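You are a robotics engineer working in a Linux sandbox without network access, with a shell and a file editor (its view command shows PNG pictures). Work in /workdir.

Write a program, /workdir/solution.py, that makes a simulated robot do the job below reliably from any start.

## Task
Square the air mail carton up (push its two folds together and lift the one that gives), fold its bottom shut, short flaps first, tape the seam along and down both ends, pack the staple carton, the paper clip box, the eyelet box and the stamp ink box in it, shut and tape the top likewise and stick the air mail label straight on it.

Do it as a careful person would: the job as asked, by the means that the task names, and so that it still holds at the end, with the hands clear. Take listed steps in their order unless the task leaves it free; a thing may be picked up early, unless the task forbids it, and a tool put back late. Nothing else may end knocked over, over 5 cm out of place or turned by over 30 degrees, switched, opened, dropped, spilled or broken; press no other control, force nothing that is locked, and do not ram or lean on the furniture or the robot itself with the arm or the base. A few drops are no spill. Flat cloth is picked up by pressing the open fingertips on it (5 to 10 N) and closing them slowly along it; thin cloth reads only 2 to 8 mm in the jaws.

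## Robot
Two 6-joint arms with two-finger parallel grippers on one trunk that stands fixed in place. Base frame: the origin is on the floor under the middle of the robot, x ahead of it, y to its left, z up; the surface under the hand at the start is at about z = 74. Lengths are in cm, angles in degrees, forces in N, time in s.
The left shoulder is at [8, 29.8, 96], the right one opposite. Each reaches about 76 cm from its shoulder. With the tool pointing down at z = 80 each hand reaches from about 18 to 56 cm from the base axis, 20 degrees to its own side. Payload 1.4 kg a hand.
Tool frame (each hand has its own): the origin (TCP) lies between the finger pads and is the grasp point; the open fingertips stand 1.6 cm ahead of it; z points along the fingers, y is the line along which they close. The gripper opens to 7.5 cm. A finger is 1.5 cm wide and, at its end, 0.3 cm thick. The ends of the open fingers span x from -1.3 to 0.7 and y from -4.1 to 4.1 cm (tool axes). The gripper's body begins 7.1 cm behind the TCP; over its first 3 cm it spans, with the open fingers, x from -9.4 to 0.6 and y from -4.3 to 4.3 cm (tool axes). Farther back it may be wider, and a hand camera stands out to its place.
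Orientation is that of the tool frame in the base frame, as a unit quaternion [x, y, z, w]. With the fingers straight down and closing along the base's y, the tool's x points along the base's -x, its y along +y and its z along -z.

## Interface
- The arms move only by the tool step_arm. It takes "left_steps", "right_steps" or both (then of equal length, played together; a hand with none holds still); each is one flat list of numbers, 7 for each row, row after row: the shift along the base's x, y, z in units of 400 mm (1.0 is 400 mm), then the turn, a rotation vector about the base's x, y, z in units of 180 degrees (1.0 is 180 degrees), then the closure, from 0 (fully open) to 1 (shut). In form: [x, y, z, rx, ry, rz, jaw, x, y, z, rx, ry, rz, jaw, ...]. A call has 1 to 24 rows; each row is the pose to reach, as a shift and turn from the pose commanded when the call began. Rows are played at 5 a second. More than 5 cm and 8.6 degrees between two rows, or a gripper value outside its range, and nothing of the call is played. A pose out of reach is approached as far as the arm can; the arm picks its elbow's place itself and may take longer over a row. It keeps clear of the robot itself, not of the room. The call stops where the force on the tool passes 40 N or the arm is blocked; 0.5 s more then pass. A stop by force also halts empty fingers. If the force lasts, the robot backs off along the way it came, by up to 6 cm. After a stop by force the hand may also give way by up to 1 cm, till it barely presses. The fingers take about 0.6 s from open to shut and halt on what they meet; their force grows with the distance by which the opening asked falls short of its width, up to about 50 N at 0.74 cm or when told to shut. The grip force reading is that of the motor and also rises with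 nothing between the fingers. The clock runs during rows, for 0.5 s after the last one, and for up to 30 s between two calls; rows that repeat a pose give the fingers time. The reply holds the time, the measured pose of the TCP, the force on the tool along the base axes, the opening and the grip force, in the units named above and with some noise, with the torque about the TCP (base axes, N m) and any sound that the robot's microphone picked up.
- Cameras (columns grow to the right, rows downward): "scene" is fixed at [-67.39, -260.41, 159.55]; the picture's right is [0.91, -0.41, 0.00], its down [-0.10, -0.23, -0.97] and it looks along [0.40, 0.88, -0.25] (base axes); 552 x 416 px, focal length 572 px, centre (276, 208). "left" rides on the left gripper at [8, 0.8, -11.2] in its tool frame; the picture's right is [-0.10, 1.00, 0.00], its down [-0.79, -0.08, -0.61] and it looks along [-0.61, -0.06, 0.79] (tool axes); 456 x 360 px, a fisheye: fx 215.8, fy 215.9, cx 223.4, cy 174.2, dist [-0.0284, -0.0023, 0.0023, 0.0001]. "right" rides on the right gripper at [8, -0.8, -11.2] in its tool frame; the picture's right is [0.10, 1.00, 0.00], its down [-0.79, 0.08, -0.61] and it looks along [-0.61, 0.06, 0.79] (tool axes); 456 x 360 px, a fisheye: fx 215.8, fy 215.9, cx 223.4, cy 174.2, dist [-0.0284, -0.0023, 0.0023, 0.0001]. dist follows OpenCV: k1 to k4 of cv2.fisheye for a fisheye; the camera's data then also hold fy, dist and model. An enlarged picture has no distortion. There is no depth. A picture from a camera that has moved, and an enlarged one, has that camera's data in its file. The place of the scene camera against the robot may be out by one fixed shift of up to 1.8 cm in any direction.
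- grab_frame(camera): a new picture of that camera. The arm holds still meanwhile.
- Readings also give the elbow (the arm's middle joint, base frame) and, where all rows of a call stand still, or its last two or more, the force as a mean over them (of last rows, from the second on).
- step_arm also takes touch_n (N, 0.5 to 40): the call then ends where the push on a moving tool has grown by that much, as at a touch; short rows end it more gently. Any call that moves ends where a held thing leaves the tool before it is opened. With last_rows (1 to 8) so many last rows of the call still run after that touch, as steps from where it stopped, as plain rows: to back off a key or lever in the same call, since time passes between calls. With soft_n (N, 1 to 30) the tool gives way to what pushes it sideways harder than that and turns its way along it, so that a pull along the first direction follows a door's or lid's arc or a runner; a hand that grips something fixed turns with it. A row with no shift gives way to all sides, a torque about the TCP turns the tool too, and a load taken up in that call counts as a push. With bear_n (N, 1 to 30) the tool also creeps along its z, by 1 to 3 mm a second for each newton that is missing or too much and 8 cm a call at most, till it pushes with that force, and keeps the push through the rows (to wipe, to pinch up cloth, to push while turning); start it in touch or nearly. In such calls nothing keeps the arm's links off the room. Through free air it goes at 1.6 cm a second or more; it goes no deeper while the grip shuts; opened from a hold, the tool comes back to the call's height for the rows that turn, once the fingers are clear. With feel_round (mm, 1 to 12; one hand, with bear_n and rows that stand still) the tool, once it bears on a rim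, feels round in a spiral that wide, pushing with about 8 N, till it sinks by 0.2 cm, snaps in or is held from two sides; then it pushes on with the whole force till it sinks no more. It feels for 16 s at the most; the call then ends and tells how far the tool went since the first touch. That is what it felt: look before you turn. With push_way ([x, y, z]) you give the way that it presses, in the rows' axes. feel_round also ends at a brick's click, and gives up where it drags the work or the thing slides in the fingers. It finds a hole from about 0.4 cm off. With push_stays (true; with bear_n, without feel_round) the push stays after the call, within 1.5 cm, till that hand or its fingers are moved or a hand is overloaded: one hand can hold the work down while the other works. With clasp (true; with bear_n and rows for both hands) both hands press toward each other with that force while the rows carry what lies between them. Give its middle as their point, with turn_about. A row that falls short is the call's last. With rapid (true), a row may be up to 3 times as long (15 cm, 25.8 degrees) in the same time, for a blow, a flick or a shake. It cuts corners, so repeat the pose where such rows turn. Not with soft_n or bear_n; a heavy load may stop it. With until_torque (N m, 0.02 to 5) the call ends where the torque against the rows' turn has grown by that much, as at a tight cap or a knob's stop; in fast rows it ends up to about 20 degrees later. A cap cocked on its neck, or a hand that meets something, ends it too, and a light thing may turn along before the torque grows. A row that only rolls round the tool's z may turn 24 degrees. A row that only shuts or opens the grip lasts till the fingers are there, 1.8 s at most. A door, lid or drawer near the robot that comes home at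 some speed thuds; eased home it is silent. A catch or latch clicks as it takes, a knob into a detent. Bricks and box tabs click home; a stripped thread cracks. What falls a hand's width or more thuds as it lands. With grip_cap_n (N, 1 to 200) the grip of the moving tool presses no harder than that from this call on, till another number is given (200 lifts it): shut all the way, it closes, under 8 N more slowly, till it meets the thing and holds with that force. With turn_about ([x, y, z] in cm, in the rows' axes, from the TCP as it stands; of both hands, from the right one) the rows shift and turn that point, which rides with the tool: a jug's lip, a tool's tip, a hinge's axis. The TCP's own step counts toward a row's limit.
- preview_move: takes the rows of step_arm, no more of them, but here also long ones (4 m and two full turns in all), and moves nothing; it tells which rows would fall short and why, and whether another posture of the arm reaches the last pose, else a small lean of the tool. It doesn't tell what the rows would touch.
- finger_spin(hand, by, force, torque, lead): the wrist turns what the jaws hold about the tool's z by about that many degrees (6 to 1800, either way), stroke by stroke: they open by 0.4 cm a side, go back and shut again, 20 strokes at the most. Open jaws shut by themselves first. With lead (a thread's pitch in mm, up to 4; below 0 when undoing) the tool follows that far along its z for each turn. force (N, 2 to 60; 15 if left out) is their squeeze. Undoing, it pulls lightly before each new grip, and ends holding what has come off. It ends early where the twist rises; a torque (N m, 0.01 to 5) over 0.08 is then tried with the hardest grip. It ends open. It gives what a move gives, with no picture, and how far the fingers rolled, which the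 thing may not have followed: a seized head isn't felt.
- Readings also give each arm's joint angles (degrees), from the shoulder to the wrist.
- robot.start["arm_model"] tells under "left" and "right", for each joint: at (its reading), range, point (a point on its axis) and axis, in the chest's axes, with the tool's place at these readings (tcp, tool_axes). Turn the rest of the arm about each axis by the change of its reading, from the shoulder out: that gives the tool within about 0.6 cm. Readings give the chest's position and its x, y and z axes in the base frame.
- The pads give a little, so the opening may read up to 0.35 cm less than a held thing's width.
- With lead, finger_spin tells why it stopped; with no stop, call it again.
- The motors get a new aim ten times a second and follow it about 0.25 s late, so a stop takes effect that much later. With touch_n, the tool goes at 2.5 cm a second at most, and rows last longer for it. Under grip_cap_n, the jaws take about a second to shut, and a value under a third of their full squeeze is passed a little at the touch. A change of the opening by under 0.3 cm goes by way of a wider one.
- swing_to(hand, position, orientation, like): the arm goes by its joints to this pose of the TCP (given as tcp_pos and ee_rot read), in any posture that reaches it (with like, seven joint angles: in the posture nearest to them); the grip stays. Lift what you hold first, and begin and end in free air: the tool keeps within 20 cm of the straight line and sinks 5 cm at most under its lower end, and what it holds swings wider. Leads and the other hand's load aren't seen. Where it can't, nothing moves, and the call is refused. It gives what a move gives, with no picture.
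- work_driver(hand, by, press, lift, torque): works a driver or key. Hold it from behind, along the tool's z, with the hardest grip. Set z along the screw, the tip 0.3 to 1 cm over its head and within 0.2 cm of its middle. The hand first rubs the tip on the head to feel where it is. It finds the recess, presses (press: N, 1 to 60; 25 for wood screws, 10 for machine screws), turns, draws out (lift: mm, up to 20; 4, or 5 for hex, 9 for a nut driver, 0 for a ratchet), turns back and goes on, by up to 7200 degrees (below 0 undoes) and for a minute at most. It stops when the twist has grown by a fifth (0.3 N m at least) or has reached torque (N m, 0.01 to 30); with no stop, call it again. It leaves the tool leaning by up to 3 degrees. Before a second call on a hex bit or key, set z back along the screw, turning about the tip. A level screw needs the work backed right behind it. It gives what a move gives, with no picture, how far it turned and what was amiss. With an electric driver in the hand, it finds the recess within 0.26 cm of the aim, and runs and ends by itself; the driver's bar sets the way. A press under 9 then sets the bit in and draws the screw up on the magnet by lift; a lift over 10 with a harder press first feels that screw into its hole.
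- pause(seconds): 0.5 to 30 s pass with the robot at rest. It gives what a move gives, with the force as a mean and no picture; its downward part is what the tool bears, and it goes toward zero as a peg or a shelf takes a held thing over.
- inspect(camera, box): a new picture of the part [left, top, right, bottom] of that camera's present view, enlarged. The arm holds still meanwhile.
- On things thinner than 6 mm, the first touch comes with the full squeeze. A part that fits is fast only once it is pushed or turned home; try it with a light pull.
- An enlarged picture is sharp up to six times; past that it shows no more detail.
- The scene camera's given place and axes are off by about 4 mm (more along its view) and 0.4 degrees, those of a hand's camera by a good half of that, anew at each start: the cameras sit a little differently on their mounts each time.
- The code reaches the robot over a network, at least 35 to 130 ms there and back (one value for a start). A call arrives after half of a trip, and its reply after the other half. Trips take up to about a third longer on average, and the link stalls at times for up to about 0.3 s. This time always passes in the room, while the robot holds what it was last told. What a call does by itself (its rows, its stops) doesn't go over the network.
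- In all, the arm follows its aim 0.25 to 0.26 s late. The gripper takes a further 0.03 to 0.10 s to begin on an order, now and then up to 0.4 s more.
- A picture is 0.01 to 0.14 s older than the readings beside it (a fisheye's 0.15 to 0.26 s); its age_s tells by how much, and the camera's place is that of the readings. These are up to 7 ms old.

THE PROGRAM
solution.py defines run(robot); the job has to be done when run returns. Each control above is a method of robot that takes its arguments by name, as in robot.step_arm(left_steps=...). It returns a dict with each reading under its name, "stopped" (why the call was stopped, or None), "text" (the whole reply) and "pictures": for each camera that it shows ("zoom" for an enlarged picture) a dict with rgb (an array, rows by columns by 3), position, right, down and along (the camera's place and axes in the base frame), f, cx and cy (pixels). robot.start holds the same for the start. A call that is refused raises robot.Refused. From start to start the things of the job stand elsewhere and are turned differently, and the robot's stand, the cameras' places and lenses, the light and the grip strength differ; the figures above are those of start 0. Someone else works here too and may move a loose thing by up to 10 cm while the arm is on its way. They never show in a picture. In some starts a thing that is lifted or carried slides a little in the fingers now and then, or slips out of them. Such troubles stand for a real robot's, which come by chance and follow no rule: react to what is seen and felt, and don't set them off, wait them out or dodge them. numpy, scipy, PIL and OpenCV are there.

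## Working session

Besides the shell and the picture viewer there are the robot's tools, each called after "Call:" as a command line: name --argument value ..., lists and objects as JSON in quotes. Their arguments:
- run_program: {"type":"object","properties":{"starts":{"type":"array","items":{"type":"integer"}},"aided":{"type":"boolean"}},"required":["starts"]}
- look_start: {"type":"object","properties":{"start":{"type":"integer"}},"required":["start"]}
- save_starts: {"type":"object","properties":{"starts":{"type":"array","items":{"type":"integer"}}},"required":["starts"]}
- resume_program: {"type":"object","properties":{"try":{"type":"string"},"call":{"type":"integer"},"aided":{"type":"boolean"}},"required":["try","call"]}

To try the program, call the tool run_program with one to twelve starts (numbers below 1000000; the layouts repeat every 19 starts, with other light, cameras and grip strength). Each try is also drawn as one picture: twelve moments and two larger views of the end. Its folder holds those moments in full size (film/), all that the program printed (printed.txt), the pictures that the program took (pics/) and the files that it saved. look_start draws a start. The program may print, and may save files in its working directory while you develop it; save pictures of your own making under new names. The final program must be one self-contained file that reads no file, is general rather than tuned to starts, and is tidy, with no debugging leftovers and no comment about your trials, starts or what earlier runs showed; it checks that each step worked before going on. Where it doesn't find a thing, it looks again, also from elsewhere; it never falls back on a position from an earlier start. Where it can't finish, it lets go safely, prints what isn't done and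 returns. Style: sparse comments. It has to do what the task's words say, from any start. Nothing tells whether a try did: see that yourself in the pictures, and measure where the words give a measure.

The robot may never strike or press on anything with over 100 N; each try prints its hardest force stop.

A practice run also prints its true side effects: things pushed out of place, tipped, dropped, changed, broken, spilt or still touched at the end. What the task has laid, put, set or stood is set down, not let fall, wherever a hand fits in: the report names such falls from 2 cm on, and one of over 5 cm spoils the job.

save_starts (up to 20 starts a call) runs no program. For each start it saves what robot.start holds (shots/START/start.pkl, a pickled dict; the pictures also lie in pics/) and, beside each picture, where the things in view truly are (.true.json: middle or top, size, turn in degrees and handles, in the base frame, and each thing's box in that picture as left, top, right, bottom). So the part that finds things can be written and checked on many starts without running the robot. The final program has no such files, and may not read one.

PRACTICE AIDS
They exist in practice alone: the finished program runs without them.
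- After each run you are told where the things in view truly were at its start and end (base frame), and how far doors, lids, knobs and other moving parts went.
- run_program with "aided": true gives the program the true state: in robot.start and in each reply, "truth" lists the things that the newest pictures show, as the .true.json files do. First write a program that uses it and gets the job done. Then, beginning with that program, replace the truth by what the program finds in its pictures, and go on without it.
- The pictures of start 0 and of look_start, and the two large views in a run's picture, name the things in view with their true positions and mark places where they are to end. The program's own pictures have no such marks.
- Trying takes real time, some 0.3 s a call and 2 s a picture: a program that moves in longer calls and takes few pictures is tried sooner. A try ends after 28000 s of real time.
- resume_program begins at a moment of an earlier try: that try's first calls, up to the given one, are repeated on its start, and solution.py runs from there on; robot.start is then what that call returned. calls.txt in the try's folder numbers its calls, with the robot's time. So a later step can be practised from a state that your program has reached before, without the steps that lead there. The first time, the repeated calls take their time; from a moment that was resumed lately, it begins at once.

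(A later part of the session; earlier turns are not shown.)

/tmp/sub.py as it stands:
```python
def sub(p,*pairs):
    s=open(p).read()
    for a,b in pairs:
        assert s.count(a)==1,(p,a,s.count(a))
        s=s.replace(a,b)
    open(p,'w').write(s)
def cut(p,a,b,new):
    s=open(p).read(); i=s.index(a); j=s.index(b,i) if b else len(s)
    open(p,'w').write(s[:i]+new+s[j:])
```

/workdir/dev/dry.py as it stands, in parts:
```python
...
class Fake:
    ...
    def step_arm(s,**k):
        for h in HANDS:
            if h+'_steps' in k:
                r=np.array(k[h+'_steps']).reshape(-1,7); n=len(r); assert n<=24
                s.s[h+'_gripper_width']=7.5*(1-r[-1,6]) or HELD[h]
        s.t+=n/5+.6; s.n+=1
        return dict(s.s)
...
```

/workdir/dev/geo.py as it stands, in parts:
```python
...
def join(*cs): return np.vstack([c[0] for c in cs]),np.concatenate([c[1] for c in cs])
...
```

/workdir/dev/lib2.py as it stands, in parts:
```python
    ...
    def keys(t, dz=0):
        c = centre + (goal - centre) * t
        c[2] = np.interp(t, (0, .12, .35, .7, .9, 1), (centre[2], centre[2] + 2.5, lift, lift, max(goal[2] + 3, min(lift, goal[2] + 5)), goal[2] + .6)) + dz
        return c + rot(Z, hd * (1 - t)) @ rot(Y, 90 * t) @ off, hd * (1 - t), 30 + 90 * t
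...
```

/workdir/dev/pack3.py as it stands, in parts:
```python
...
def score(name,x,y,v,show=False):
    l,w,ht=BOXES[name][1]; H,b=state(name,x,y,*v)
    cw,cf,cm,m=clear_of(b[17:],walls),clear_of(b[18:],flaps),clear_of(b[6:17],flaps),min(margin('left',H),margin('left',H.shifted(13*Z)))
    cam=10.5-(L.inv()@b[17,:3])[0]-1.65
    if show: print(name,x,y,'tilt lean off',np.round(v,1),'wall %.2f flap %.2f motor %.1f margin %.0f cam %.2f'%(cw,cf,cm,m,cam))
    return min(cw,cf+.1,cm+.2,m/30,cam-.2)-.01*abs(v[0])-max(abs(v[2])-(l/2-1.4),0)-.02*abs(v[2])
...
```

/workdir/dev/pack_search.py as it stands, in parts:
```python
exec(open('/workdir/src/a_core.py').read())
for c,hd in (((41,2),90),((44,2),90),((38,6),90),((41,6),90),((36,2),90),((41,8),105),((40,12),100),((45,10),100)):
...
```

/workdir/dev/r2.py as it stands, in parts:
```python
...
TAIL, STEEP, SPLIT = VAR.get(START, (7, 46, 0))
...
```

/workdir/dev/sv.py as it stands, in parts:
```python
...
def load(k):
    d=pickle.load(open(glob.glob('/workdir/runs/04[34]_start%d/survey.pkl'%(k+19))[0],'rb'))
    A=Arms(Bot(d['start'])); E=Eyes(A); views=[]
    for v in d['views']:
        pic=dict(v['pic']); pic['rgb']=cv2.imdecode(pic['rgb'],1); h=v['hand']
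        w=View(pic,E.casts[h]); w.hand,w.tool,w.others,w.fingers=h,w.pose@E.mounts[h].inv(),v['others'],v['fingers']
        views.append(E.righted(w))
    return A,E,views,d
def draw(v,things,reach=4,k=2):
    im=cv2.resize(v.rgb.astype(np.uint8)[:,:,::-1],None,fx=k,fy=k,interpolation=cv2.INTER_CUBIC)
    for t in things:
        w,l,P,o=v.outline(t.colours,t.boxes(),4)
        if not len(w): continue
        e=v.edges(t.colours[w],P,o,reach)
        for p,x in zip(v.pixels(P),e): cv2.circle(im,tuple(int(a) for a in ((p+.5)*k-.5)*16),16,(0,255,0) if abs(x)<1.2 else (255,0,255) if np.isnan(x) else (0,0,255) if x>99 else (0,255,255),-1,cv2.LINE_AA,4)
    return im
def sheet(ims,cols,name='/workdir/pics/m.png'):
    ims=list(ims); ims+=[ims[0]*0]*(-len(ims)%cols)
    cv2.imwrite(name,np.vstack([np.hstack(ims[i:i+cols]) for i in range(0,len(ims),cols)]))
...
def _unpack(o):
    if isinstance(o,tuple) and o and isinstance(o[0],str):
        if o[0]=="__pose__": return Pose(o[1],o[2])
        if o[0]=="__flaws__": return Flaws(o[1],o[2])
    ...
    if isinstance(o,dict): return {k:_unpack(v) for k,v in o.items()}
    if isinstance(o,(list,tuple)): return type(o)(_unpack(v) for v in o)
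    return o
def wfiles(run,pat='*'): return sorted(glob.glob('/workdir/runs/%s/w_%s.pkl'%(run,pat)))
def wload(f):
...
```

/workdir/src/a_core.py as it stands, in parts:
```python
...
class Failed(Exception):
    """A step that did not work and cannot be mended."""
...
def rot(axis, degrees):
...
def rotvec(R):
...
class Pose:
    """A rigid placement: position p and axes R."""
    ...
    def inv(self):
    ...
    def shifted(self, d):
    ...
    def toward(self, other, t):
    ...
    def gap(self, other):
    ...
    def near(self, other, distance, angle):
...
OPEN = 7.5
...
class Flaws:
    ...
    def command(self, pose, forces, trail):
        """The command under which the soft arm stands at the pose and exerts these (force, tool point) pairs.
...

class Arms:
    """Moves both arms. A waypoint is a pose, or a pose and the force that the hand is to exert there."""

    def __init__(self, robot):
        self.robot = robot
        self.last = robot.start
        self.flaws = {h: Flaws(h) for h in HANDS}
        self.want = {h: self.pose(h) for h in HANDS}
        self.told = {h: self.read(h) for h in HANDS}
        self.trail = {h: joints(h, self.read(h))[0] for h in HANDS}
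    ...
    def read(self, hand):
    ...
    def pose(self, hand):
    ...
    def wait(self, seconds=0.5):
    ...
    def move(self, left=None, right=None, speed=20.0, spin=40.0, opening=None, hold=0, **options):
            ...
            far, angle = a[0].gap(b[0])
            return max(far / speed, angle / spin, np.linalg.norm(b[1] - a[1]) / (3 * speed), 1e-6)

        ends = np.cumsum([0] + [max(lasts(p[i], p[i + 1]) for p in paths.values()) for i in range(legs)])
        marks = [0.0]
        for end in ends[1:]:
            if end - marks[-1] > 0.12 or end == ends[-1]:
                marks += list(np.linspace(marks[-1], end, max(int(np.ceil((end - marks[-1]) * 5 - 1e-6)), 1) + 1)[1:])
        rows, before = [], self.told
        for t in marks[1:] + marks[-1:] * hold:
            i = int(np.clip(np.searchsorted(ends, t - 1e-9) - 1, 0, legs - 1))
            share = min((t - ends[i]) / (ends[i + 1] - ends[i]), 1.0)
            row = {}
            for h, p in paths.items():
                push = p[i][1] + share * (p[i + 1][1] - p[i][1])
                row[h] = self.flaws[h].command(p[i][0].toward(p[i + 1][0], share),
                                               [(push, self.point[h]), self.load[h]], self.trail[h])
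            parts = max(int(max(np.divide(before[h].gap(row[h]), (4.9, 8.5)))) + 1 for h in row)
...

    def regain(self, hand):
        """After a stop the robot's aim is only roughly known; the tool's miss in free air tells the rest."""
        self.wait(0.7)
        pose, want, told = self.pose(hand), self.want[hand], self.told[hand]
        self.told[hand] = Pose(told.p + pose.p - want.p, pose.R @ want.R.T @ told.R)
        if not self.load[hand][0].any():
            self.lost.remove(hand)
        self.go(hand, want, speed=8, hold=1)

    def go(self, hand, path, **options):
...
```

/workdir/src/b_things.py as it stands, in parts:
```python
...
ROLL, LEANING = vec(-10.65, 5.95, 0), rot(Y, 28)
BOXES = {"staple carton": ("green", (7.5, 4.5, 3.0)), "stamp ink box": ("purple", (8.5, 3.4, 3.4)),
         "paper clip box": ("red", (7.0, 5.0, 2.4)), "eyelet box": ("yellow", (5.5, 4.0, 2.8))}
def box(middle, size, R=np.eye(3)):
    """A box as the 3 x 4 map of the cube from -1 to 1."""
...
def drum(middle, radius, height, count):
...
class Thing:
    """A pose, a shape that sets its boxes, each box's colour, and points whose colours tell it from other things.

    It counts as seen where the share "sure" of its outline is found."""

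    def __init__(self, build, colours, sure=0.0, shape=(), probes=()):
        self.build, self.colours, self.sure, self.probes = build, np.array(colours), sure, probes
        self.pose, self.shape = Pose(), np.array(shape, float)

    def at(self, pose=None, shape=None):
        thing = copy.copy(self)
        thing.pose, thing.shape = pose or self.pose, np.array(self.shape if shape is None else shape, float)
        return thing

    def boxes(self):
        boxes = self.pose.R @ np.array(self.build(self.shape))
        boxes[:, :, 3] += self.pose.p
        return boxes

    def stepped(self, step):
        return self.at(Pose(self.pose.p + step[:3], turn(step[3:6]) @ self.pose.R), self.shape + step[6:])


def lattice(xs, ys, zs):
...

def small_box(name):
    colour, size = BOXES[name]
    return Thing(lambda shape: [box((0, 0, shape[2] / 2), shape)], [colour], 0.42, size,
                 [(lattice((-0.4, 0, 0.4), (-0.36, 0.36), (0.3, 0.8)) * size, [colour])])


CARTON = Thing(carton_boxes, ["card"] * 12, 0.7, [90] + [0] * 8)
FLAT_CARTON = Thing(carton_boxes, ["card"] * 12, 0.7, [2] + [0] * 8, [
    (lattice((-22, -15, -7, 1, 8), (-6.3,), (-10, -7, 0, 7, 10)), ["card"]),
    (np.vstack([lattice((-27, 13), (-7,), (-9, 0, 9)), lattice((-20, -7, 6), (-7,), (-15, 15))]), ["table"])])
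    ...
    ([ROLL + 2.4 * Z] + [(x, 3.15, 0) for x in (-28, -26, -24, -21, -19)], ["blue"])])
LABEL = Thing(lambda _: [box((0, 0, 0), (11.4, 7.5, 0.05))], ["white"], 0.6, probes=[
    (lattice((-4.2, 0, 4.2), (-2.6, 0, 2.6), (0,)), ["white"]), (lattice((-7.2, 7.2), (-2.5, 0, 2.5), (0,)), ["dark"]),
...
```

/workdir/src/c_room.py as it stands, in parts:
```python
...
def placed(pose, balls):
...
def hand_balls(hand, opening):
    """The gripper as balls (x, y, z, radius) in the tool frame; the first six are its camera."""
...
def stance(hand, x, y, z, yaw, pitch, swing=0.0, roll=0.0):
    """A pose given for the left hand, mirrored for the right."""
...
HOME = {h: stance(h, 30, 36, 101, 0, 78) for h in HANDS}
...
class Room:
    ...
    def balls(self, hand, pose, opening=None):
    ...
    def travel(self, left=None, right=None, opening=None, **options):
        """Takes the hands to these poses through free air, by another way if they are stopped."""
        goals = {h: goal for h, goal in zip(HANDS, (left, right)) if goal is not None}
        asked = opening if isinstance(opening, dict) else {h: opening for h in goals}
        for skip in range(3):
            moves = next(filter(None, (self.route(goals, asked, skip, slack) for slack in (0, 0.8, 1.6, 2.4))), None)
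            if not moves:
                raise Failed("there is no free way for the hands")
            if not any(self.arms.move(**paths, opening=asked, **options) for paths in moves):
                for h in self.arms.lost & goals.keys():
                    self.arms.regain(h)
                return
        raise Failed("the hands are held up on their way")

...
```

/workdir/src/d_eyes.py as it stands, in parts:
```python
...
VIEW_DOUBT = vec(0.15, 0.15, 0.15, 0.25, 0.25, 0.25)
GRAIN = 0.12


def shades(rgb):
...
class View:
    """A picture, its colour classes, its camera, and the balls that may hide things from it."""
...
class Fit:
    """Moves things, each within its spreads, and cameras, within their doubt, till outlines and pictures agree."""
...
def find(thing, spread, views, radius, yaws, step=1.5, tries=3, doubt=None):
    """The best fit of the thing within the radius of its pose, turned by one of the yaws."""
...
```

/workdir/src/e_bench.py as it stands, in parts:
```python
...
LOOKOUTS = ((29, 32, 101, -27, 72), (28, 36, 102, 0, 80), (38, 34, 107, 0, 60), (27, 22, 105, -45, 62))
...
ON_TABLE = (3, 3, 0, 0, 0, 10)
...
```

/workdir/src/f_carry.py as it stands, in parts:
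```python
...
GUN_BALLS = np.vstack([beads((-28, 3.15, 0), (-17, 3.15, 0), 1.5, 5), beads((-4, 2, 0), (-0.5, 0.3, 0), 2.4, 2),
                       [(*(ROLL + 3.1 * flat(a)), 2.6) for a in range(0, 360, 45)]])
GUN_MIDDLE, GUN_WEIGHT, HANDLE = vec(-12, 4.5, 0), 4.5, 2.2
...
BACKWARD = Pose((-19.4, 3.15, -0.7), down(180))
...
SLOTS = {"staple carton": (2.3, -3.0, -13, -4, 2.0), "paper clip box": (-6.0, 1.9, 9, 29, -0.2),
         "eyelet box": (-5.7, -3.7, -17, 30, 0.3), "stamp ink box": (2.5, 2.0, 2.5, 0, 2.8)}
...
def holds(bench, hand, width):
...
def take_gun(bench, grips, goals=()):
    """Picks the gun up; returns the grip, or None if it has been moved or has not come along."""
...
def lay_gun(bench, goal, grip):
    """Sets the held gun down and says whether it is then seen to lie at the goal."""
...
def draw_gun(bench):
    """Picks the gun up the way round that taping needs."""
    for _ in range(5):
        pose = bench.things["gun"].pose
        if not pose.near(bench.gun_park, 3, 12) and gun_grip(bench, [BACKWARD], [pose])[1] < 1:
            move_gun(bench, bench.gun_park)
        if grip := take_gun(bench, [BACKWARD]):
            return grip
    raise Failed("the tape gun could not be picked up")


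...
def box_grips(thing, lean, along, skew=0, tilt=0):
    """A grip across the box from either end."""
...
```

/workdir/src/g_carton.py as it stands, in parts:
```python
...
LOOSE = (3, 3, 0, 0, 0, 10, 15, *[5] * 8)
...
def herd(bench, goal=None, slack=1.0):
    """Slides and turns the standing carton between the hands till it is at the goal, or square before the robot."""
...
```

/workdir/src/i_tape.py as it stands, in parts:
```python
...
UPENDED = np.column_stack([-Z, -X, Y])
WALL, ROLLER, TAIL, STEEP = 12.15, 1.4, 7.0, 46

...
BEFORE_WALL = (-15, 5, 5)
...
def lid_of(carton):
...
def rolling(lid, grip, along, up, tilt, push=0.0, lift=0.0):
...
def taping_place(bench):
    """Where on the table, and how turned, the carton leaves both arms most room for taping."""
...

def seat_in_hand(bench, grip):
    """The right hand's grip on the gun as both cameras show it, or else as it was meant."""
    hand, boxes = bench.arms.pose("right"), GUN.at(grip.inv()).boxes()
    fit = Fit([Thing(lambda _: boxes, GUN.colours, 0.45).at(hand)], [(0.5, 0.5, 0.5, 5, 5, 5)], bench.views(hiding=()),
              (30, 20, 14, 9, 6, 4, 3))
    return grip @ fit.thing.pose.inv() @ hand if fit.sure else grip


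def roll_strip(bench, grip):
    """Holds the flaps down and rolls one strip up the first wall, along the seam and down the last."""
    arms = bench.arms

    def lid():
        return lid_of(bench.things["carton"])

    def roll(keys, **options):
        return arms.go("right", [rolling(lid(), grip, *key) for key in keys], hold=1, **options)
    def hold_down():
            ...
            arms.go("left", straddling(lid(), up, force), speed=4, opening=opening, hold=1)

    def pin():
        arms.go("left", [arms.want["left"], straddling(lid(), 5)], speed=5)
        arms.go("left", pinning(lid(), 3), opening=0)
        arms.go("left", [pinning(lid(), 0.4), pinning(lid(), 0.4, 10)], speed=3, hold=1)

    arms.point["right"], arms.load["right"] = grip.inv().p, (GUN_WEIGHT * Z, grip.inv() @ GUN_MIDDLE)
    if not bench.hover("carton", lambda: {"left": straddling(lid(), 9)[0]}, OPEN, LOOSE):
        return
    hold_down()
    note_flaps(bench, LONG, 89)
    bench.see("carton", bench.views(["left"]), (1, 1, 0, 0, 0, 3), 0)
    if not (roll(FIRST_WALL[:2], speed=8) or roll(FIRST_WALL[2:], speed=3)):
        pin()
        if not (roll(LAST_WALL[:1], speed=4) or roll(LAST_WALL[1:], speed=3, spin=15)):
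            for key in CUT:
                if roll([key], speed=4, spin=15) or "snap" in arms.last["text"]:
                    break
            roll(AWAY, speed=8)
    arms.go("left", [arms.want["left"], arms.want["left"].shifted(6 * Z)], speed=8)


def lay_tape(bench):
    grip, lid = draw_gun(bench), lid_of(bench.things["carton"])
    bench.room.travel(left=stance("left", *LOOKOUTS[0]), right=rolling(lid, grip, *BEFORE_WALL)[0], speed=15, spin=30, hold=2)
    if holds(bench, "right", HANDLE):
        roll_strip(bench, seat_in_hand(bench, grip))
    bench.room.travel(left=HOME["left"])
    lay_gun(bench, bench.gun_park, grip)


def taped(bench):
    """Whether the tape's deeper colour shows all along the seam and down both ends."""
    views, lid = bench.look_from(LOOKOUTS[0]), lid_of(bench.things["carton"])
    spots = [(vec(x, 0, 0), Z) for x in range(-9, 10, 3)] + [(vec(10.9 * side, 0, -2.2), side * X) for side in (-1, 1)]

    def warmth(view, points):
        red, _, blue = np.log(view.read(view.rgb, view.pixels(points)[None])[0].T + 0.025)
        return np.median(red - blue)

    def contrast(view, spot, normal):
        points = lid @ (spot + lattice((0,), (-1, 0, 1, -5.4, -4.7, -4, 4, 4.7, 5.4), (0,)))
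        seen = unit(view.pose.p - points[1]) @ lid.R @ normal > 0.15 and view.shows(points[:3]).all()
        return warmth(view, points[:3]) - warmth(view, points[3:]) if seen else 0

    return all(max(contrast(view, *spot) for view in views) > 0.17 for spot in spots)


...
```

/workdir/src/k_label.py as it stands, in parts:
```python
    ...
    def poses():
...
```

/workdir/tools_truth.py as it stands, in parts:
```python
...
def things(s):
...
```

```bash
cd /workdir && python3 - <<'EOF'
exec(open('/tmp/sub.py').read())
p='src/a_core.py'
cut(p,"        rows, before = [], self.told\n        for t in marks","    def regain",'''        rows = []
        for t in marks[1:] + marks[-1:] * hold:
            i = int(np.clip(np.searchsorted(ends, t - 1e-9) - 1, 0, legs - 1))
            share = min((t - ends[i]) / (ends[i + 1] - ends[i]), 1.0)
            row = {}
            for h, p in paths.items():
                push = p[i][1] + share * (p[i + 1][1] - p[i][1])
                row[h] = self.flaws[h].command(p[i][0].toward(p[i + 1][0], share),
                                               [(push, self.point[h]), self.load[h]], self.trail[h])
            rows += bridge(rows[-1] if rows else self.told, row, 4.9)
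        for h, p in paths.items():
            self.want[h], self.push[h] = p[-1]
        return self._play(rows, options)

    def _play(self, rows, options):
        while rows:
            size = -(-len(rows) // -(-len(rows) // 24))
            part, rows = {h: [row[h] for row in rows[:size]] for h in rows[0]}, rows[size:]
            steps = {h + "_steps": [float(v) for pose in poses for v in
                                    (*(pose.p - self.told[h].p) / 40, *rotvec(pose.R @ self.told[h].R.T) / 180,
                                     1 - self.opening[h] / OPEN)] for h, poses in part.items()}
            self.last = self.robot.step_arm(**steps, **options)
            self.told.update({h: poses[-1] for h, poses in part.items()})
            short = any(key.startswith(h + " hand out of reach") for h in part for key in self.last)
            why = self.last["stopped"] or ("out of reach" if short else None)
            if why:
                self.wait(0.7)
                self.lost.update(part)
                self.told.update({h: self.flaws[h].command(self.pose(h), [self.load[h]], self.trail[h]) for h in part})
                # An arm that merely sags under its load may be taken for blocked at a call's end.
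                sagged = "blocked" in why and any(f"row {size} ({h}" in why and self.load[h][0].any() for h in part)
                if not (sagged and rows):
                    for h in part:
                        self.want[h], self.push[h] = self.pose(h), np.zeros(3)
                    return None if sagged else why
                rows[:1] = bridge(self.told, rows[0], 1.5)
        return None

''')
sub(p,('''class Arms:
''','''def bridge(before, row, stride):
    """The row of commands, led up to by as many rows as strides of this length need."""
    parts = max(int(max(np.divide(before[h].gap(row[h]), (stride, 8.5)))) + 1 for h in row)
    return [{h: before[h].toward(row[h], (k + 1) / parts) for h in row} for k in range(parts)]


class Arms:
'''),('''        if not self.load[hand][0].any():
            self.lost.remove(hand)
        self.go(hand, want''','''        self.lost.remove(hand)
        self.go(hand, want'''))
sub('src/c_room.py',('''                for h in self.arms.lost & goals.keys():
                    self.arms.regain(h)
''','''                for h in goals:
                    if h in self.arms.lost and not len(self.held[h]):
                        self.arms.regain(h)
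'''))
p='src/i_tape.py'
cut(p,"def seat_in_hand","def roll_strip",'''def seat_in_hand(bench):
    """The right hand's grip on the gun as the roll's outline shows it; None if the gun has slid or turned too far."""
    def seat(shape):
        return Pose(shape[:3], rot(Y, shape[3])) @ BACKWARD.inv()

    hand, views = bench.arms.pose("right"), bench.views(["right"], hiding=())
    roll = Thing(lambda shape: TAPE_ROLL.at(seat(shape)).boxes(), TAPE_ROLL.colours, 0.7)
    fit = max((Fit([roll.at(hand, (0, 0, 0, pivot))], [(0,) * 6 + (1.5, 0.2, 0.5, 12)], views, FROM_AFAR)
               for pivot in (0, -20, 20, -40)), key=lambda fit: fit.share)
    grip = seat(fit.thing.shape).inv() if fit.sure else BACKWARD
    bench.room.held["right"] = placed(grip.inv(), GUN_BALLS)
    if not grip.near(BACKWARD, 3, 10):
        return None
    return BACKWARD.toward(grip, np.interp(grip.inv().gap(BACKWARD.inv())[0], (1, 2), (0.5, 1)))


''')
cut(p,"def lay_tape","def taped",'''def lay_tape(bench):
    for _ in range(4):
        draw_gun(bench)
        bench.room.travel(left=stance("left", *LOOKOUTS[0]), speed=15, spin=30,
                          right=rolling(lid_of(bench.things["carton"]), BACKWARD, *BEFORE_WALL)[0])
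        bench.arms.wait(1)
        grip = holds(bench, "right", HANDLE) and seat_in_hand(bench)
        rolled = grip and roll_strip(bench, grip)
        bench.room.travel(left=HOME["left"])
        lay_gun(bench, bench.gun_park, grip or BACKWARD)
        if rolled:
            return
        herd(bench, taping_place(bench))
    raise Failed("the tape gun does not stay in the hand")


''')
sub(p,('''OPEN, LOOSE):
        return
    hold_down()''','''OPEN, LOOSE):
        return False
    hold_down()'''),('''    arms.go("left", [arms.want["left"], arms.want["left"].shifted(6 * Z)], speed=8)
''','''    arms.go("left", [arms.want["left"], arms.want["left"].shifted(6 * Z)], speed=8)
    return True
'''),("WALL, ROLLER, TAIL, STEEP = 12.15, 1.4, 7.0, 46","WALL, ROLLER, TAIL, STEEP = 12.15, 1.4, 4.7, 50"))
sub('src/b_things.py',('''LABEL = Thing(lambda _: [box((0, 0, 0), (11.4''','''TAPE_ROLL = Thing(lambda _: drum(ROLL, 5.5, 4.8, 10), ["card"] * 10)
LABEL = Thing(lambda _: [box((0, 0, 0), (11.4'''))
sub('src/d_eyes.py',("GRAIN = 0.12\n","GRAIN = 0.12\nFROM_AFAR = (30, 20, 14, 9, 6, 4, 3)\n"))
sub('src/f_carry.py',('''        if grip := take_gun(bench, [BACKWARD]):
            return grip
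''','''        if take_gun(bench, [BACKWARD]):
            return
'''))
EOF
cat dev/pack3.py | head -60; cat dev/r2.py
```

```text
exec(open('/workdir/dev/sv.py').read())
from scipy.optimize import minimize
spot=vec(float(sys.argv[1]),float(sys.argv[2]),79.24)
C=CARTON.at(Pose(spot,rot(Z,90)),[90,90,90,90,90,0,0,0,0]); B=C.boxes(); walls=B[0::3]; flaps=B[2::3]
L=Pose((*spot[:2],74.6),rot(Z,90))
def state(name,x,y,tilt,lean,off):
    l,w,ht=BOXES[name][1]
    grip=tip(vec(off,0,ht-1.7),down(0,lean))
    P=L@Pose((x,y,abs(np.sin(np.radians(tilt)))*w/2),rot(X,tilt)@rot(Z,180))
    H=P@grip; b=arm_balls('left',H,w+.6)
    return H,b
def score(name,x,y,v,show=False):
    l,w,ht=BOXES[name][1]; H,b=state(name,x,y,*v)
    cw,cf,cm,m=clear_of(b[17:],walls),clear_of(b[18:],flaps),clear_of(b[6:17],flaps),min(margin('left',H),margin('left',H.shifted(13*Z)))
    cam=10.5-(L.inv()@b[17,:3])[0]-1.65
    if show: print(name,x,y,'tilt lean off',np.round(v,1),'wall %.2f flap %.2f motor %.1f margin %.0f cam %.2f'%(cw,cf,cm,m,cam))
    return min(cw,cf+.1,cm+.2,m/30,cam-.2)-.01*abs(v[0])-max(abs(v[2])-(l/2-1.4),0)-.02*abs(v[2])
for name,x,y,v0 in (("staple carton",2.3,-2.8,(-10,0,2.3)),("staple carton",2.3,-3.1,(-10,0,2.3)),("paper clip box",-6,2.0,(8,25,-.7)),("paper clip box",-6,1.7,(8,25,-.7)),("eyelet box",-5.6,-3.8,(-16,25,0)),("stamp ink box",2.4,1.9,(3,3,2.8)),("stamp ink box",2.4,2.3,(3,3,2.8))):
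    best=max((minimize(lambda v:-score(name,x,y,v),np.array(v0)+np.random.randn(3)*(2,3,.3),method='Nelder-Mead',options=dict(maxfev=200)) for _ in range(4)),key=lambda r:-r.fun)
    score(name,x,y,best.x,True)
VAR = {59: (7, 46, 1), 60: (7, 46, 1), 62: (7, 53, 0), 64: (7, 53, 0), 65: (5.8, 50, 0), 67: (5.8, 50, 0), 68: (5.8, 50, 0), 69: (5.8, 50, 0),
       70: (4.8, 50, 0), 71: (4.8, 50, 0), 72: (4.8, 50, 0), 74: (4.8, 50, 0)}
TAIL, STEEP, SPLIT = VAR.get(START, (7, 46, 0))
LAST_WALL = ((9.5, ROLLER, 15, 0, -6), (10.5, 1.8, 18), (13, 1.8, 26), (13, -1.6, STEEP), (WALL, -1.6, STEEP, -6), (WALL, -TAIL, STEEP, -6))
CUT = ((WALL, -TAIL, 36, -4), (WALL, -TAIL, 31, -4), (WALL, 0.8 - TAIL, 30, -4), (WALL, 1.6 - TAIL, 28, -4), (WALL, 2.4 - TAIL, 26, -4))
_go = Arms.go
def go(self, hand, path, **k):
    f = sys._getframe(1)
    if f.f_code.co_name != "roll": return _go(self, hand, path, **k)
    parts = [path]
    if SPLIT and k.get("spin") == 15 and len(path) > 3:
        a, b = path[-2:]
        parts = [path[:-1]] + [[(a[0].toward(b[0], t), b[1])] for t in (.25, .5, .75, 1)]
    for p in parts:
        why = _go(self, hand, p, **k)
        b = BENCH[0]; G = true_gun(self, self.pose("right") @ b.grips["right"].inv()); c = true_pose(self, "carton", b.things["carton"])
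        if G and c:
            L = lid_of(b.things["carton"].at(*c)).inv() @ G
            log("   GUN", fmt(L.p), "tilt %.0f side %.0f blade" % (np.degrees(np.arctan2(-L.R[0, 0], -L.R[2, 0])), np.degrees(np.arcsin(L.R[1, 0]))), fmt(L @ (-1.2, 2.25, 0)))
        if why: break
    return why
Arms.go = go
def run(robot): dev_run(robot)
```

```bash
cd /workdir && python3 - <<'EOF'
s=open('dev/pack3.py').read()
i=s.index('for name,x,y,v0 in')
s=s[:i]+'''for name,x,y,v in (("staple carton",2.3,-3,(-13,-4,2)),("paper clip box",-6,1.9,(9,29,-.2)),("eyelet box",-5.7,-3.7,(-17,30,.3)),("stamp ink box",2.5,2,(2.5,0,2.8))): score(name,x,y,v,True)
print()
for name,x,y,v0 in (("stamp ink box",1.4,-3.2,(-10,0,1.3)),("stamp ink box",1.4,-3.6,(-10,0,1.3)),("eyelet box",-6.5,-3.7,(-16,28,-.4)),("eyelet box",-6.5,-3.4,(-16,28,-.4)),("staple carton",2.3,1.7,(5,0,2.3)),("staple carton",2.3,2.1,(5,0,2.3))):
    best=max((minimize(lambda v:-score(name,x,y,v),np.array(v0)+np.random.randn(3)*(2,3,.3),method='Nelder-Mead',options=dict(maxfev=200)) for _ in range(4)),key=lambda r:-r.fun)
    score(name,x,y,best.x,True)
'''
open('dev/pack4.py','w').write(s)
EOF
python3 dev/pack4.py 42 2; grep -h INSIDE runs/048_start*/log.txt | grep True | cut -c8-100 | sort | awk '{print}' | head -50
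```

```text
staple carton 2.3 -3 tilt lean off [-13  -4   2] wall 0.24 flap 0.24 motor 0.4 margin 17 cam 0.81
paper clip box -6 1.9 tilt lean off [ 9.  29.  -0.2] wall 0.25 flap 0.22 motor 0.3 margin 28 cam 0.50
eyelet box -5.7 -3.7 tilt lean off [-17.   30.    0.3] wall 0.32 flap 0.20 motor 2.0 margin 57 cam 0.57
stamp ink box 2.5 2 tilt lean off [2.5 0.  2.8] wall 0.21 flap 0.22 motor 0.8 margin 4 cam 0.45

stamp ink box 1.4 -3.2 tilt lean off [-15.9  -4.9   0.9] wall 0.72 flap 0.56 motor 0.5 margin 20 cam 0.86
stamp ink box 1.4 -3.6 tilt lean off [-16.3  -4.9   0.9] wall 0.71 flap 0.56 motor 0.5 margin 20 cam 0.86
eyelet box -6.5 -3.7 tilt lean off [-22.   42.6   1.3] wall 0.78 flap 0.68 motor 0.7 margin 59 cam 1.16
eyelet box -6.5 -3.4 tilt lean off [-21.4  42.6   1.4] wall 0.86 flap 0.66 motor 0.6 margin 59 cam 1.16
staple carton 2.3 1.7 tilt lean off [ 3.4 -0.4  2.3] wall 0.07 flap 0.13 motor 0.6 margin 2 cam 0.27
staple carton 2.3 2.1 tilt lean off [5.3 0.  2.3] wall -0.01 flap 0.01 motor 0.6 margin -0 cam 0.20
eyelet box True ('(-4.5 -4.2 3.0)', -91.0, 90) (-5.7, -3.7)
eyelet box True ('(-5.3 -3.3 1.6)', 94.0, 0) (-5.7, -3.7)
eyelet box True ('(-5.7 -3.4 1.6)', 90.0, 0) (-5.7, -3.7)
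eyelet box True ('(-5.8 -3.7 1.6)', -89.0, 0) (-5.7, -3.7)
eyelet box True ('(-5.9 -3.6 1.6)', 90.0, 0) (-5.7, -3.7)
eyelet box True ('(-6.0 -3.5 1.6)', -86.0, 0) (-5.7, -3.7)
eyelet box True ('(-6.0 -3.7 1.6)', -88.0, 0) (-5.7, -3.7)
eyelet box True ('(-6.1 -3.6 1.6)', 92.0, 0) (-5.7, -3.7)
eyelet box True ('(-6.2 -3.0 1.6)', 93.0, 0) (-5.7, -3.7)
eyelet box True ('(-6.2 -3.4 1.6)', -89.0, 0) (-5.7, -3.7)
eyelet box True ('(-6.5 -4.8 1.6)', -87.0, 0) (-5.7, -3.7)
paper clip box True ('(-5.7 1.8 1.4)', 89.0, 0) (-6.0, 1.9)
paper clip box True ('(-5.7 1.9 1.4)', -92.0, 0) (-6.0, 1.9)
paper clip box True ('(-6.0 1.8 1.4)', 89.0, 0) (-6.0, 1.9)
paper clip box True ('(-6.1 1.5 1.4)', -93.0, 0) (-6.0, 1.9)
paper clip box True ('(-6.2 1.5 1.4)', -92.0, 0) (-6.0, 1.9)
paper clip box True ('(-6.2 1.6 1.4)', -92.0, 0) (-6.0, 1.9)
paper clip box True ('(-6.2 1.6 1.4)', 88.0, 0) (-6.0, 1.9)
paper clip box True ('(-6.2 1.7 1.4)', 87.0, 0) (-6.0, 1.9)
paper clip box True ('(-6.3 1.7 1.4)', -93.0, 0) (-6.0, 1.9)
paper clip box True ('(-6.4 1.7 1.4)', -91.0, 0) (-6.0, 1.9)
paper clip box True ('(-6.6 2.3 1.4)', -91.0, 0) (-6.0, 1.9)
stamp ink box True ('(1.9 1.8 1.8)', 90.0, 4) (2.5, 2.0)
stamp ink box True ('(2.1 1.5 1.8)', -88.0, 4) (2.5, 2.0)
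stamp ink box True ('(2.1 1.8 1.8)', 95.0, 4) (2.5, 2.0)
stamp ink box True ('(2.2 2.1 1.8)', 90.0, 4) (2.5, 2.0)
stamp ink box True ('(2.3 1.6 1.8)', 90.0, 4) (2.5, 2.0)
stamp ink box True ('(2.3 1.6 1.9)', 92.0, 2) (2.5, 2.0)
stamp ink box True ('(2.3 1.7 1.8)', -92.0, 4) (2.5, 2.0)
stamp ink box True ('(2.3 2.0 1.8)', -90.0, 4) (2.5, 2.0)
stamp ink box True ('(2.6 1.8 1.9)', 90.0, 4) (2.5, 2.0)
stamp ink box True ('(2.7 1.5 3.1)', 92.0, 17) (2.5, 2.0)
stamp ink box True ('(2.7 1.8 1.8)', -90.0, 4) (2.5, 2.0)
staple carton True ('(1.7 -2.4 1.6)', 88.0, 4) (2.3, -3.0)
staple carton True ('(1.7 -2.6 1.6)', 88.0, 4) (2.3, -3.0)
staple carton True ('(1.8 -2.9 1.6)', 86.0, 4) (2.3, -3.0)
staple carton True ('(1.9 -2.9 1.6)', -93.0, 4) (2.3, -3.0)
staple carton True ('(1.9 -2.9 1.6)', 88.0, 4) (2.3, -3.0)
staple carton True ('(2.1 -2.6 1.6)', 87.0, 4) (2.3, -3.0)
staple carton True ('(2.1 -2.8 1.6)', 87.0, 4) (2.3, -3.0)
staple carton True ('(2.2 -2.9 1.6)', -92.0, 4) (2.3, -3.0)
staple carton True ('(2.2 -2.9 1.6)', -92.0, 4) (2.3, -3.0)
staple carton True ('(2.3 -2.7 1.6)', -92.0, 4) (2.3, -3.0)
staple carton True ('(2.3 -3.0 1.6)', 87.0, 4) (2.3, -3.0)
```

```bash
cd /workdir && python3 - <<'EOF'
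s=open('dev/pack3.py').read()
i=s.index('for name,x,y,v0 in')
s=s[:i]+'''
for name,x,y,v0,cap in (("stamp ink box",1.4,-3.9,(-16,-4,1.),9),("stamp ink box",1.4,-3.6,(-14,-4,1.),9),("eyelet box",-6.4,-3.8,(-18,32,-.4),34),("eyelet box",-6.4,-3.8,(-18,32,-.4),38),("staple carton",2.3,1.2,(2,0,2.3),9),("staple carton",2.3,.9,(2,0,2.3),9),("paper clip box",-6,1.5,(8,30,-.2),34),("paper clip box",-6,1.8,(8,30,-.2),34)):
    best=max((minimize(lambda v:-score(name,x,y,v)+max(v[1]-cap,0),np.array(v0)+np.random.randn(3)*(2,3,.3),method='Nelder-Mead',options=dict(maxfev=200)) for _ in range(4)),key=lambda r:-r.fun)
    score(name,x,y,best.x,True)
'''
open('dev/pack4.py','w').write(s)
EOF
python3 dev/pack4.py 42 2; grep -h "put_in" runs/048_start70/log.txt | cut -c1-130
```

```text
stamp ink box 1.4 -3.9 tilt lean off [-17.4  -4.9   0.9] wall 0.66 flap 0.56 motor 0.5 margin 21 cam 0.86
stamp ink box 1.4 -3.6 tilt lean off [-16.3  -4.9   0.9] wall 0.71 flap 0.56 motor 0.5 margin 20 cam 0.86
eyelet box -6.4 -3.8 tilt lean off [-18.8  34.    0.2] wall 0.44 flap 0.34 motor 1.5 margin 63 cam 0.69
eyelet box -6.4 -3.8 tilt lean off [-22.5  35.7   0.5] wall 0.52 flap 0.39 motor 0.4 margin 66 cam 0.77
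staple carton 2.3 1.2 tilt lean off [ 0.8 -0.8  2.3] wall 0.18 flap 0.32 motor 0.5 margin 5 cam 0.39
staple carton 2.3 0.9 tilt lean off [-0.7 -1.   2.3] wall 0.24 flap 0.42 motor 0.5 margin 7 cam 0.44
paper clip box -6 1.5 tilt lean off [ 6.2 31.1  0.2] wall 0.34 flap 0.24 motor 0.7 margin 34 cam 0.59
paper clip box -6 1.8 tilt lean off [ 8.8 32.8  0.4] wall 0.39 flap 0.29 motor 0.2 margin 33 cam 0.65
[227] ~put_in:15 | l (44.3 2.0 95.9) e(-0.1 -0.4 -0.1) F(-0 0 -1) w4.5  bb=90 fb=90 lw=87
[230] put_in:19 | l (44.8 2.1 81.5) e(0.1 -0.0 0.1) F(1 -1 -1) w4.5  bb=90 fb=90 lb=90 lw=87 rb=90
[231] put_in:20 | l (45.4 2.1 76.5) e(0.1 0.0 0.1) F(0 0 -0) w4.5  bb=90 fb=90 lb=90 lw=87 rb=90
[234] put_in:24 | l (44.2 2.1 95.7) e(-0.1 -0.1 -0.3) F(2 -2 0) w5.2  bb=90 fb=90 lw=87
[256] ~put_in:15 | l (42.0 -4.1 95.6) e(0.2 -0.3 0.4) F(-2 2 -1) w4.9  bb=90 fb=90 rb=90
[259] put_in:19 | l (41.1 -4.1 81.9) e(0.4 -0.4 1.1) F(-2 1 1) w4.9  bb=90 fb=90 lb=90 rb=90
[260] put_in:20 | l (40.6 -3.9 76.2) e(0.2 -0.1 0.4) F(1 -1 1) w4.9  bb=90 fb=90 lb=90 rb=90
[263] put_in:24 | l (41.7 -3.9 94.9) e(0.1 -0.2 -0.3) F(0 -1 -1) w5.7  bb=90 fb=90 rb=90
[275] ~put_in:15 | l (43.6 -4.3 96.1) e(0.1 -0.3 0.4) F(-2 2 -1) w4.0  fb=90 lw=87 rb=90
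[278] put_in:19 | l (44.8 -4.7 81.9) e(0.3 -0.4 0.7) F(0 -0 1) w4.0  bb=90 fb=90 lb=90 rb=90
[279] put_in:20 | l (45.7 -4.8 77.0) e(0.5 -0.5 0.8) F(1 -0 1) w4.0  bb=90 fb=90 lb=90 rb=90
[282] put_in:24 | l (43.2 -4.4 95.3) e(0.1 -0.1 -0.4) F(-3 2 -2) w4.7  fb=90 lw=87 rb=90
[292] ~put_in:15 | l (41.5 1.2 96.4) e(0.0 -0.1 0.4) F(-1 2 -2) w3.3  bb=90 fb=90 lw=87
[295] put_in:19 | l (40.6 0.1 81.8) e(0.1 -0.1 0.4) F(1 -1 0) w3.3  bb=90 fb=90 lb=90 rb=90
[296] put_in:20 | l (40.2 0.2 78.3) e(0.1 0.0 2.0) F(-2 2 7) w3.3  bb=90 fb=90 lb=90 lw=87 rb=90
[299] put_in:24 | l (42.2 0.1 95.7) e(0.1 -0.2 -0.4) F(1 -2 1) w4.1  bb=90 fb=90 lw=87
```

```bash
cd /workdir && python3 - <<'EOF'
exec(open('/tmp/sub.py').read())
p='src/b_things.py'
sub(p,('''    It counts as seen where the share "sure" of its outline is found."""

    def __init__(self, build, colours, sure=0.0, shape=(), probes=()):
        self.build, self.colours, self.sure, self.probes = build, np.array(colours), sure, probes
''','''    It counts as seen where the share "sure" of its outline is found. Its sides are the ways in which it may lie."""

    def __init__(self, build, colours, sure=0.0, shape=(), probes=(), sides=()):
        self.build, self.colours, self.sure, self.probes, self.sides = build, np.array(colours), sure, probes, sides
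'''))
cut(p,"def small_box","CARTON = ",'''def small_box(name):
    (colour, (length, width, height)), sides = BOXES[name], []
    for size in ((length, width, height), (length, height, width), (width, height, length)):
        sides.append(Thing(lambda shape: [box((0, 0, shape[2] / 2), shape)], [colour], 0.42, size,
                           [(lattice((-0.4, 0, 0.4), (-0.36, 0.36), (0.3, 0.8)) * size, [colour])], sides))
    return sides[0]


''')
EOF
cat > /tmp/t.py <<'EOF'
exec(open('/workdir/dev/sv.py').read())
rows=[]
for d in sorted(glob.glob('/workdir/runs/04[68]_start*')):
    run=d.split('/')[-1]
    for f in sorted(glob.glob(d+'/v_*.pkl')):
        tag=f.split('_')[-1][:-4]
        name=[n for n in BOXES if n.startswith(tag)]
        if not name: continue
        name=name[0]; D=_unpack(pickle.load(open(f,'rb'))); V=[]
        for x in D['views']:
            v=View(dict(x['lens'],rgb=cv2.imdecode(x['lens']['rgb'],1)),x['cast'],x['balls']); v.pose=x['pose']; V.append(v)
        t=D['truth'].get(name); B=small_box(name); pose=D['things'][0][0]
        f0=Fit([B.at(pose)],[ON_TABLE],V)
        if f0.share>.85 and t and not t.get('tilt'): rows.append(f0.share); continue
        t0=time.time(); fs=[find(s.at(pose),ON_TABLE,V,4,range(0,180,20),1.0) for s in B.sides]
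        print(run[-2:],f[-20:-4].split('v_')[-1],len(V),t and t.get('tilt'),'%.2f/%d |'%(f0.share,f0.count),' '.join('%.2f/%d'%(x.share,x.count) for x in fs),'%.1fs'%(time.time()-t0))
print(len(rows))
EOF
python3 /tmp/t.py
```

```text
38 070_stamp 1 0 0.83/44 | 0.83/44 0.83/44 0.48/23 0.1s
38 237_staple 1 0 0.74/40 | 0.78/42 0.37/19 0.52/24 0.1s
38 299_stamp 1 0 0.78/42 | 0.78/42 0.78/42 0.35/17 0.1s
39 213_staple 1 0 0.83/45 | 0.83/45 0.38/20 0.45/21 0.1s
42 222_staple 1 0 0.74/40 | 0.78/42 0.26/14 0.55/27 0.1s
42 285_stamp 1 0 0.82/46 | 0.82/46 0.82/46 0.38/18 0.1s
44 228_staple 1 0 0.82/46 | 0.82/46 0.31/17 0.53/26 0.1s
54 076_stamp 1 0 0.48/30 | 0.62/45 0.62/45 0.67/39 0.1s
54 090_stamp 1 0 0.85/45 | 0.85/45 0.85/45 0.39/19 0.1s
54 245_staple 1 0 0.74/40 | 0.74/40 0.42/22 0.48/23 0.1s
54 294_stamp 1 0 0.72/39 | 0.72/39 0.72/39 0.42/20 0.1s
59 333_staple 1 0 0.72/38 | 0.72/38 0.26/12 0.43/20 0.1s
59 389_stamp 1 0 0.83/45 | 0.83/45 0.83/45 0.36/17 0.1s
60 056_eyelet 1 0 0.77/34 | 0.77/34 0.45/20 0.56/23 0.1s
60 070_staple 1 0 0.83/45 | 0.83/45 0.34/18 0.70/35 0.1s
60 084_stamp 1 0 0.84/46 | 0.85/47 0.85/47 0.44/29 0.1s
62 044_paper 1 0 0.79/42 | 0.79/42 0.27/13 0.61/22 0.1s
62 056_paper 1 0 0.79/42 | 0.79/42 0.29/14 0.30/14 0.1s
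62 070_eyelet 1 90 0.62/20 | 0.62/20 0.53/17 0.95/35 0.1s
62 233_staple 1 0 0.72/39 | 0.72/39 0.38/20 0.48/23 0.1s
62 273_eyelet 1 90 0.50/22 | 0.53/23 0.46/22 0.96/47 0.1s
62 292_stamp 1 0 0.75/24 | 0.78/25 0.78/25 0.30/14 0.1s
62 295_stamp 2 0 0.62/23 | 0.59/22 0.59/22 0.26/10 0.1s
62 298_stamp 1 0 0.81/44 | 0.81/44 0.81/44 0.40/19 0.1s
64 054_staple 1 0 0.63/33 | 0.63/33 0.33/17 0.50/24 0.1s
64 066_staple 1 0 0.81/44 | 0.81/44 0.36/19 0.40/20 0.1s
64 080_eyelet 1 0 0.82/36 | 0.82/36 0.45/19 0.56/23 0.1s
64 240_staple 1 0 0.81/44 | 0.81/44 0.37/19 0.43/20 0.1s
64 297_stamp 1 0 0.83/45 | 0.83/45 0.83/45 0.36/17 0.1s
65 217_staple 1 0 0.77/41 | 0.77/41 0.29/14 0.48/22 0.1s
65 274_stamp 1 0 0.76/41 | 0.76/41 0.76/41 0.35/16 0.1s
67 056_eyelet 1 0 0.82/37 | 0.82/37 0.41/20 0.60/28 0.1s
67 058_stamp 1 0 0.79/41 | 0.79/41 0.79/41 0.40/19 0.1s
67 084_paper 1 0 0.85/39 | 0.85/39 0.38/23 0.40/25 0.1s
67 242_staple 1 0 0.78/42 | 0.78/42 0.39/20 0.52/24 0.1s
67 299_stamp 1 0 0.78/42 | 0.78/42 0.78/42 0.39/19 0.1s
68 056_paper 1 0 0.48/25 | 0.48/25 0.45/21 0.45/22 0.1s
68 072_stamp 1 0 0.81/42 | 0.83/43 0.83/43 0.48/23 0.1s
68 236_staple 1 0 0.79/41 | 0.79/41 0.27/14 0.46/21 0.1s
69 044_paper 1 0 0.81/42 | 0.81/42 0.30/16 0.25/12 0.1s
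69 058_eyelet 1 0 0.84/37 | 0.84/37 0.28/11 0.51/22 0.1s
69 235_staple 1 0 0.80/44 | 0.80/44 0.40/21 0.50/24 0.1s
70 221_staple 1 0 0.80/43 | 0.80/43 0.38/20 0.49/23 0.1s
70 286_stamp 1 0 0.83/45 | 0.83/45 0.83/45 0.35/17 0.1s
71 044_stamp 1 0 0.83/43 | 0.85/44 0.85/44 0.46/32 0.1s
71 234_staple 1 0 0.72/39 | 0.78/42 0.42/22 0.51/25 0.1s
71 237_staple 2 0 0.51/21 | 0.54/22 0.38/16 0.24/10 0.1s
71 240_staple 1 0 0.78/43 | 0.78/43 0.30/14 0.46/22 0.1s
71 259_staple 1 0 0.76/42 | 0.76/42 0.26/14 0.46/23 0.1s
71 314_stamp 1 0 0.84/47 | 0.84/47 0.84/47 0.40/20 0.1s
72 044_paper 1 0 0.80/41 | 0.80/41 0.23/12 0.33/16 0.1s
72 058_eyelet 1 0 0.84/37 | 0.86/38 0.43/19 0.56/23 0.1s
72 084_staple 1 0 0.84/47 | 0.88/49 0.40/22 0.51/29 0.1s
72 237_staple 1 0 0.78/42 | 0.78/42 0.37/19 0.51/25 0.1s
72 303_stamp 1 0 0.84/46 | 0.84/46 0.84/46 0.38/18 0.1s
74 044_staple 1 0 0.81/43 | 0.81/44 0.32/18 0.51/25 0.1s
74 056_staple 1 0 0.83/45 | 0.85/46 0.32/18 0.48/24 0.0s
74 070_stamp 1 0 0.85/45 | 0.85/45 0.85/45 0.38/19 0.1s
74 251_staple 1 0 0.80/44 | 0.80/44 0.42/22 0.36/17 0.1s
74 307_stamp 1 0 0.83/45 | 0.83/45 0.83/45 0.36/18 0.1s
99
```

```bash
cd /workdir && cat > /tmp/t.py <<'EOF'
exec(open('/workdir/dev/sv.py').read())
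ims=[]
for d in sorted(glob.glob('/workdir/runs/048_start*')):
    run=d.split('/')[-1]; out=[]
    for f in wfiles(run,'*put_in_l'):
        v=wload(f)
        if not v.d['held']: continue
        name=[n for n in SLOTS if n not in v.d['things']][-1]
        B=small_box(name); grip=box_grips(B,*SLOTS[name][3:])[0]; hand=v.d['hands']['left']
        v.balls=v.balls[:len(hand_balls('left',4.))-6]
        def seat(s): return Pose((s[0],0,s[1]),rot(Y,s[2]))@grip.inv()
        T=Thing(lambda s:B.at(seat(s)).boxes(),B.colours,0.5)
        fits=[Fit([T.at(hand,(0,0,a))],[(0,)*6+(1,1,15)],[v],FROM_AFAR) for a in (0,-25,25)]
        ft=max(fits,key=lambda f:f.share*f.count); t=v.d['truth'].get(name)
        out.append('%s %.2f/%d %s'%(name[:4],ft.share,ft.count,np.round(ft.thing.shape,1)))
        if run[-2:] in('62','70'): ims.append(draw(v,[ft.thing],k=.9))
    print(run[-2:],' | '.join(out))
sheet(ims,4)
EOF
python3 /tmp/t.py
```

```text
59 stap 0.78/42 [-0.2 -0.   1.1] | pape 0.83/34 [-0.   0.  -0.4] | eyel 0.76/29 [ 0.2 -0.1  0.8] | stam 0.79/44 [ 0.2 -0.1 -8.1]
60 
62 stap 0.75/39 [-0.4 -0.1  1.9] | pape 0.84/38 [-0.2  0.1  0.2] | eyel 0.95/38 [  0.4  -1.1 -22.6] | stam 0.77/43 [ 0.2 -0.2  1.7]
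64 stap 0.83/45 [-0.3 -0.3 -1.5] | pape 0.80/37 [-0.1  0.   0.1] | eyel 0.74/29 [-0.1 -0.1 -2.6] | stam 0.78/43 [-0.2  0.   0.4]
65 stap 0.83/43 [-0.2 -0.1  0.7] | pape 0.77/34 [-0.2  0.2 -0.6] | eyel 0.70/28 [-0.1 -0.2 -5.8] | stam 0.84/47 [-0.   0.2  0.8]
67 stap 0.76/41 [ 0.1  0.  -3.9] | pape 0.82/36 [-0.2  0.2 -0.8] | eyel 0.68/30 [-0.2  0.6 17.5] | stam 0.77/41 [ 0.   0.1 -2.9]
68 stap 0.84/47 [ 0.1 -0.3 -1. ] | pape 0.72/31 [-0.2  0.  -0.7] | eyel 0.76/29 [-0.2 -0.2 -7.9] | stam 0.82/42 [-0.1 -0.2 -0.8]
69 stap 0.75/42 [ 0.  -0.1 -6. ] | pape 0.84/38 [0.  0.2 1.1] | eyel 0.82/32 [0.5 1.1 5.9] | stam 0.81/46 [ 0.2 -0.  -1.4]
70 stap 0.75/41 [ 0.1 -0.1 -0.4] | pape 0.80/35 [-0.2  0.  -2.1] | eyel 0.70/28 [-0.1 -0.2 -2.2] | stam 0.81/46 [ 0.2 -0.2 -2.8]
71 stap 0.00/0 [ 0. -0.  0.] | stap 0.74/39 [-0.7 -0.   4.1] | pape 0.83/39 [-0.3 -0.1  0.7] | eyel 0.79/34 [ 0.   0.2 -3.2] | stam 0.80/48 [ 0.  -0.  -0.8]
72 stap 0.66/37 [-0.4  0.  12.9] | pape 0.77/36 [-0.1  0.1 -2.4] | eyel 0.75/30 [-0.  -0.2 -3.3] | stam 0.79/44 [ 0.1 -0.1 -1.9]
74 stap 0.76/42 [-0.3 -0.1  3.1] | pape 0.79/34 [-0.  -0.2 -1.5] | eyel 0.70/28 [-0.  -0.5 -2.5] | stam 0.83/45 [ 0.1 -0.2 -4.5]
```

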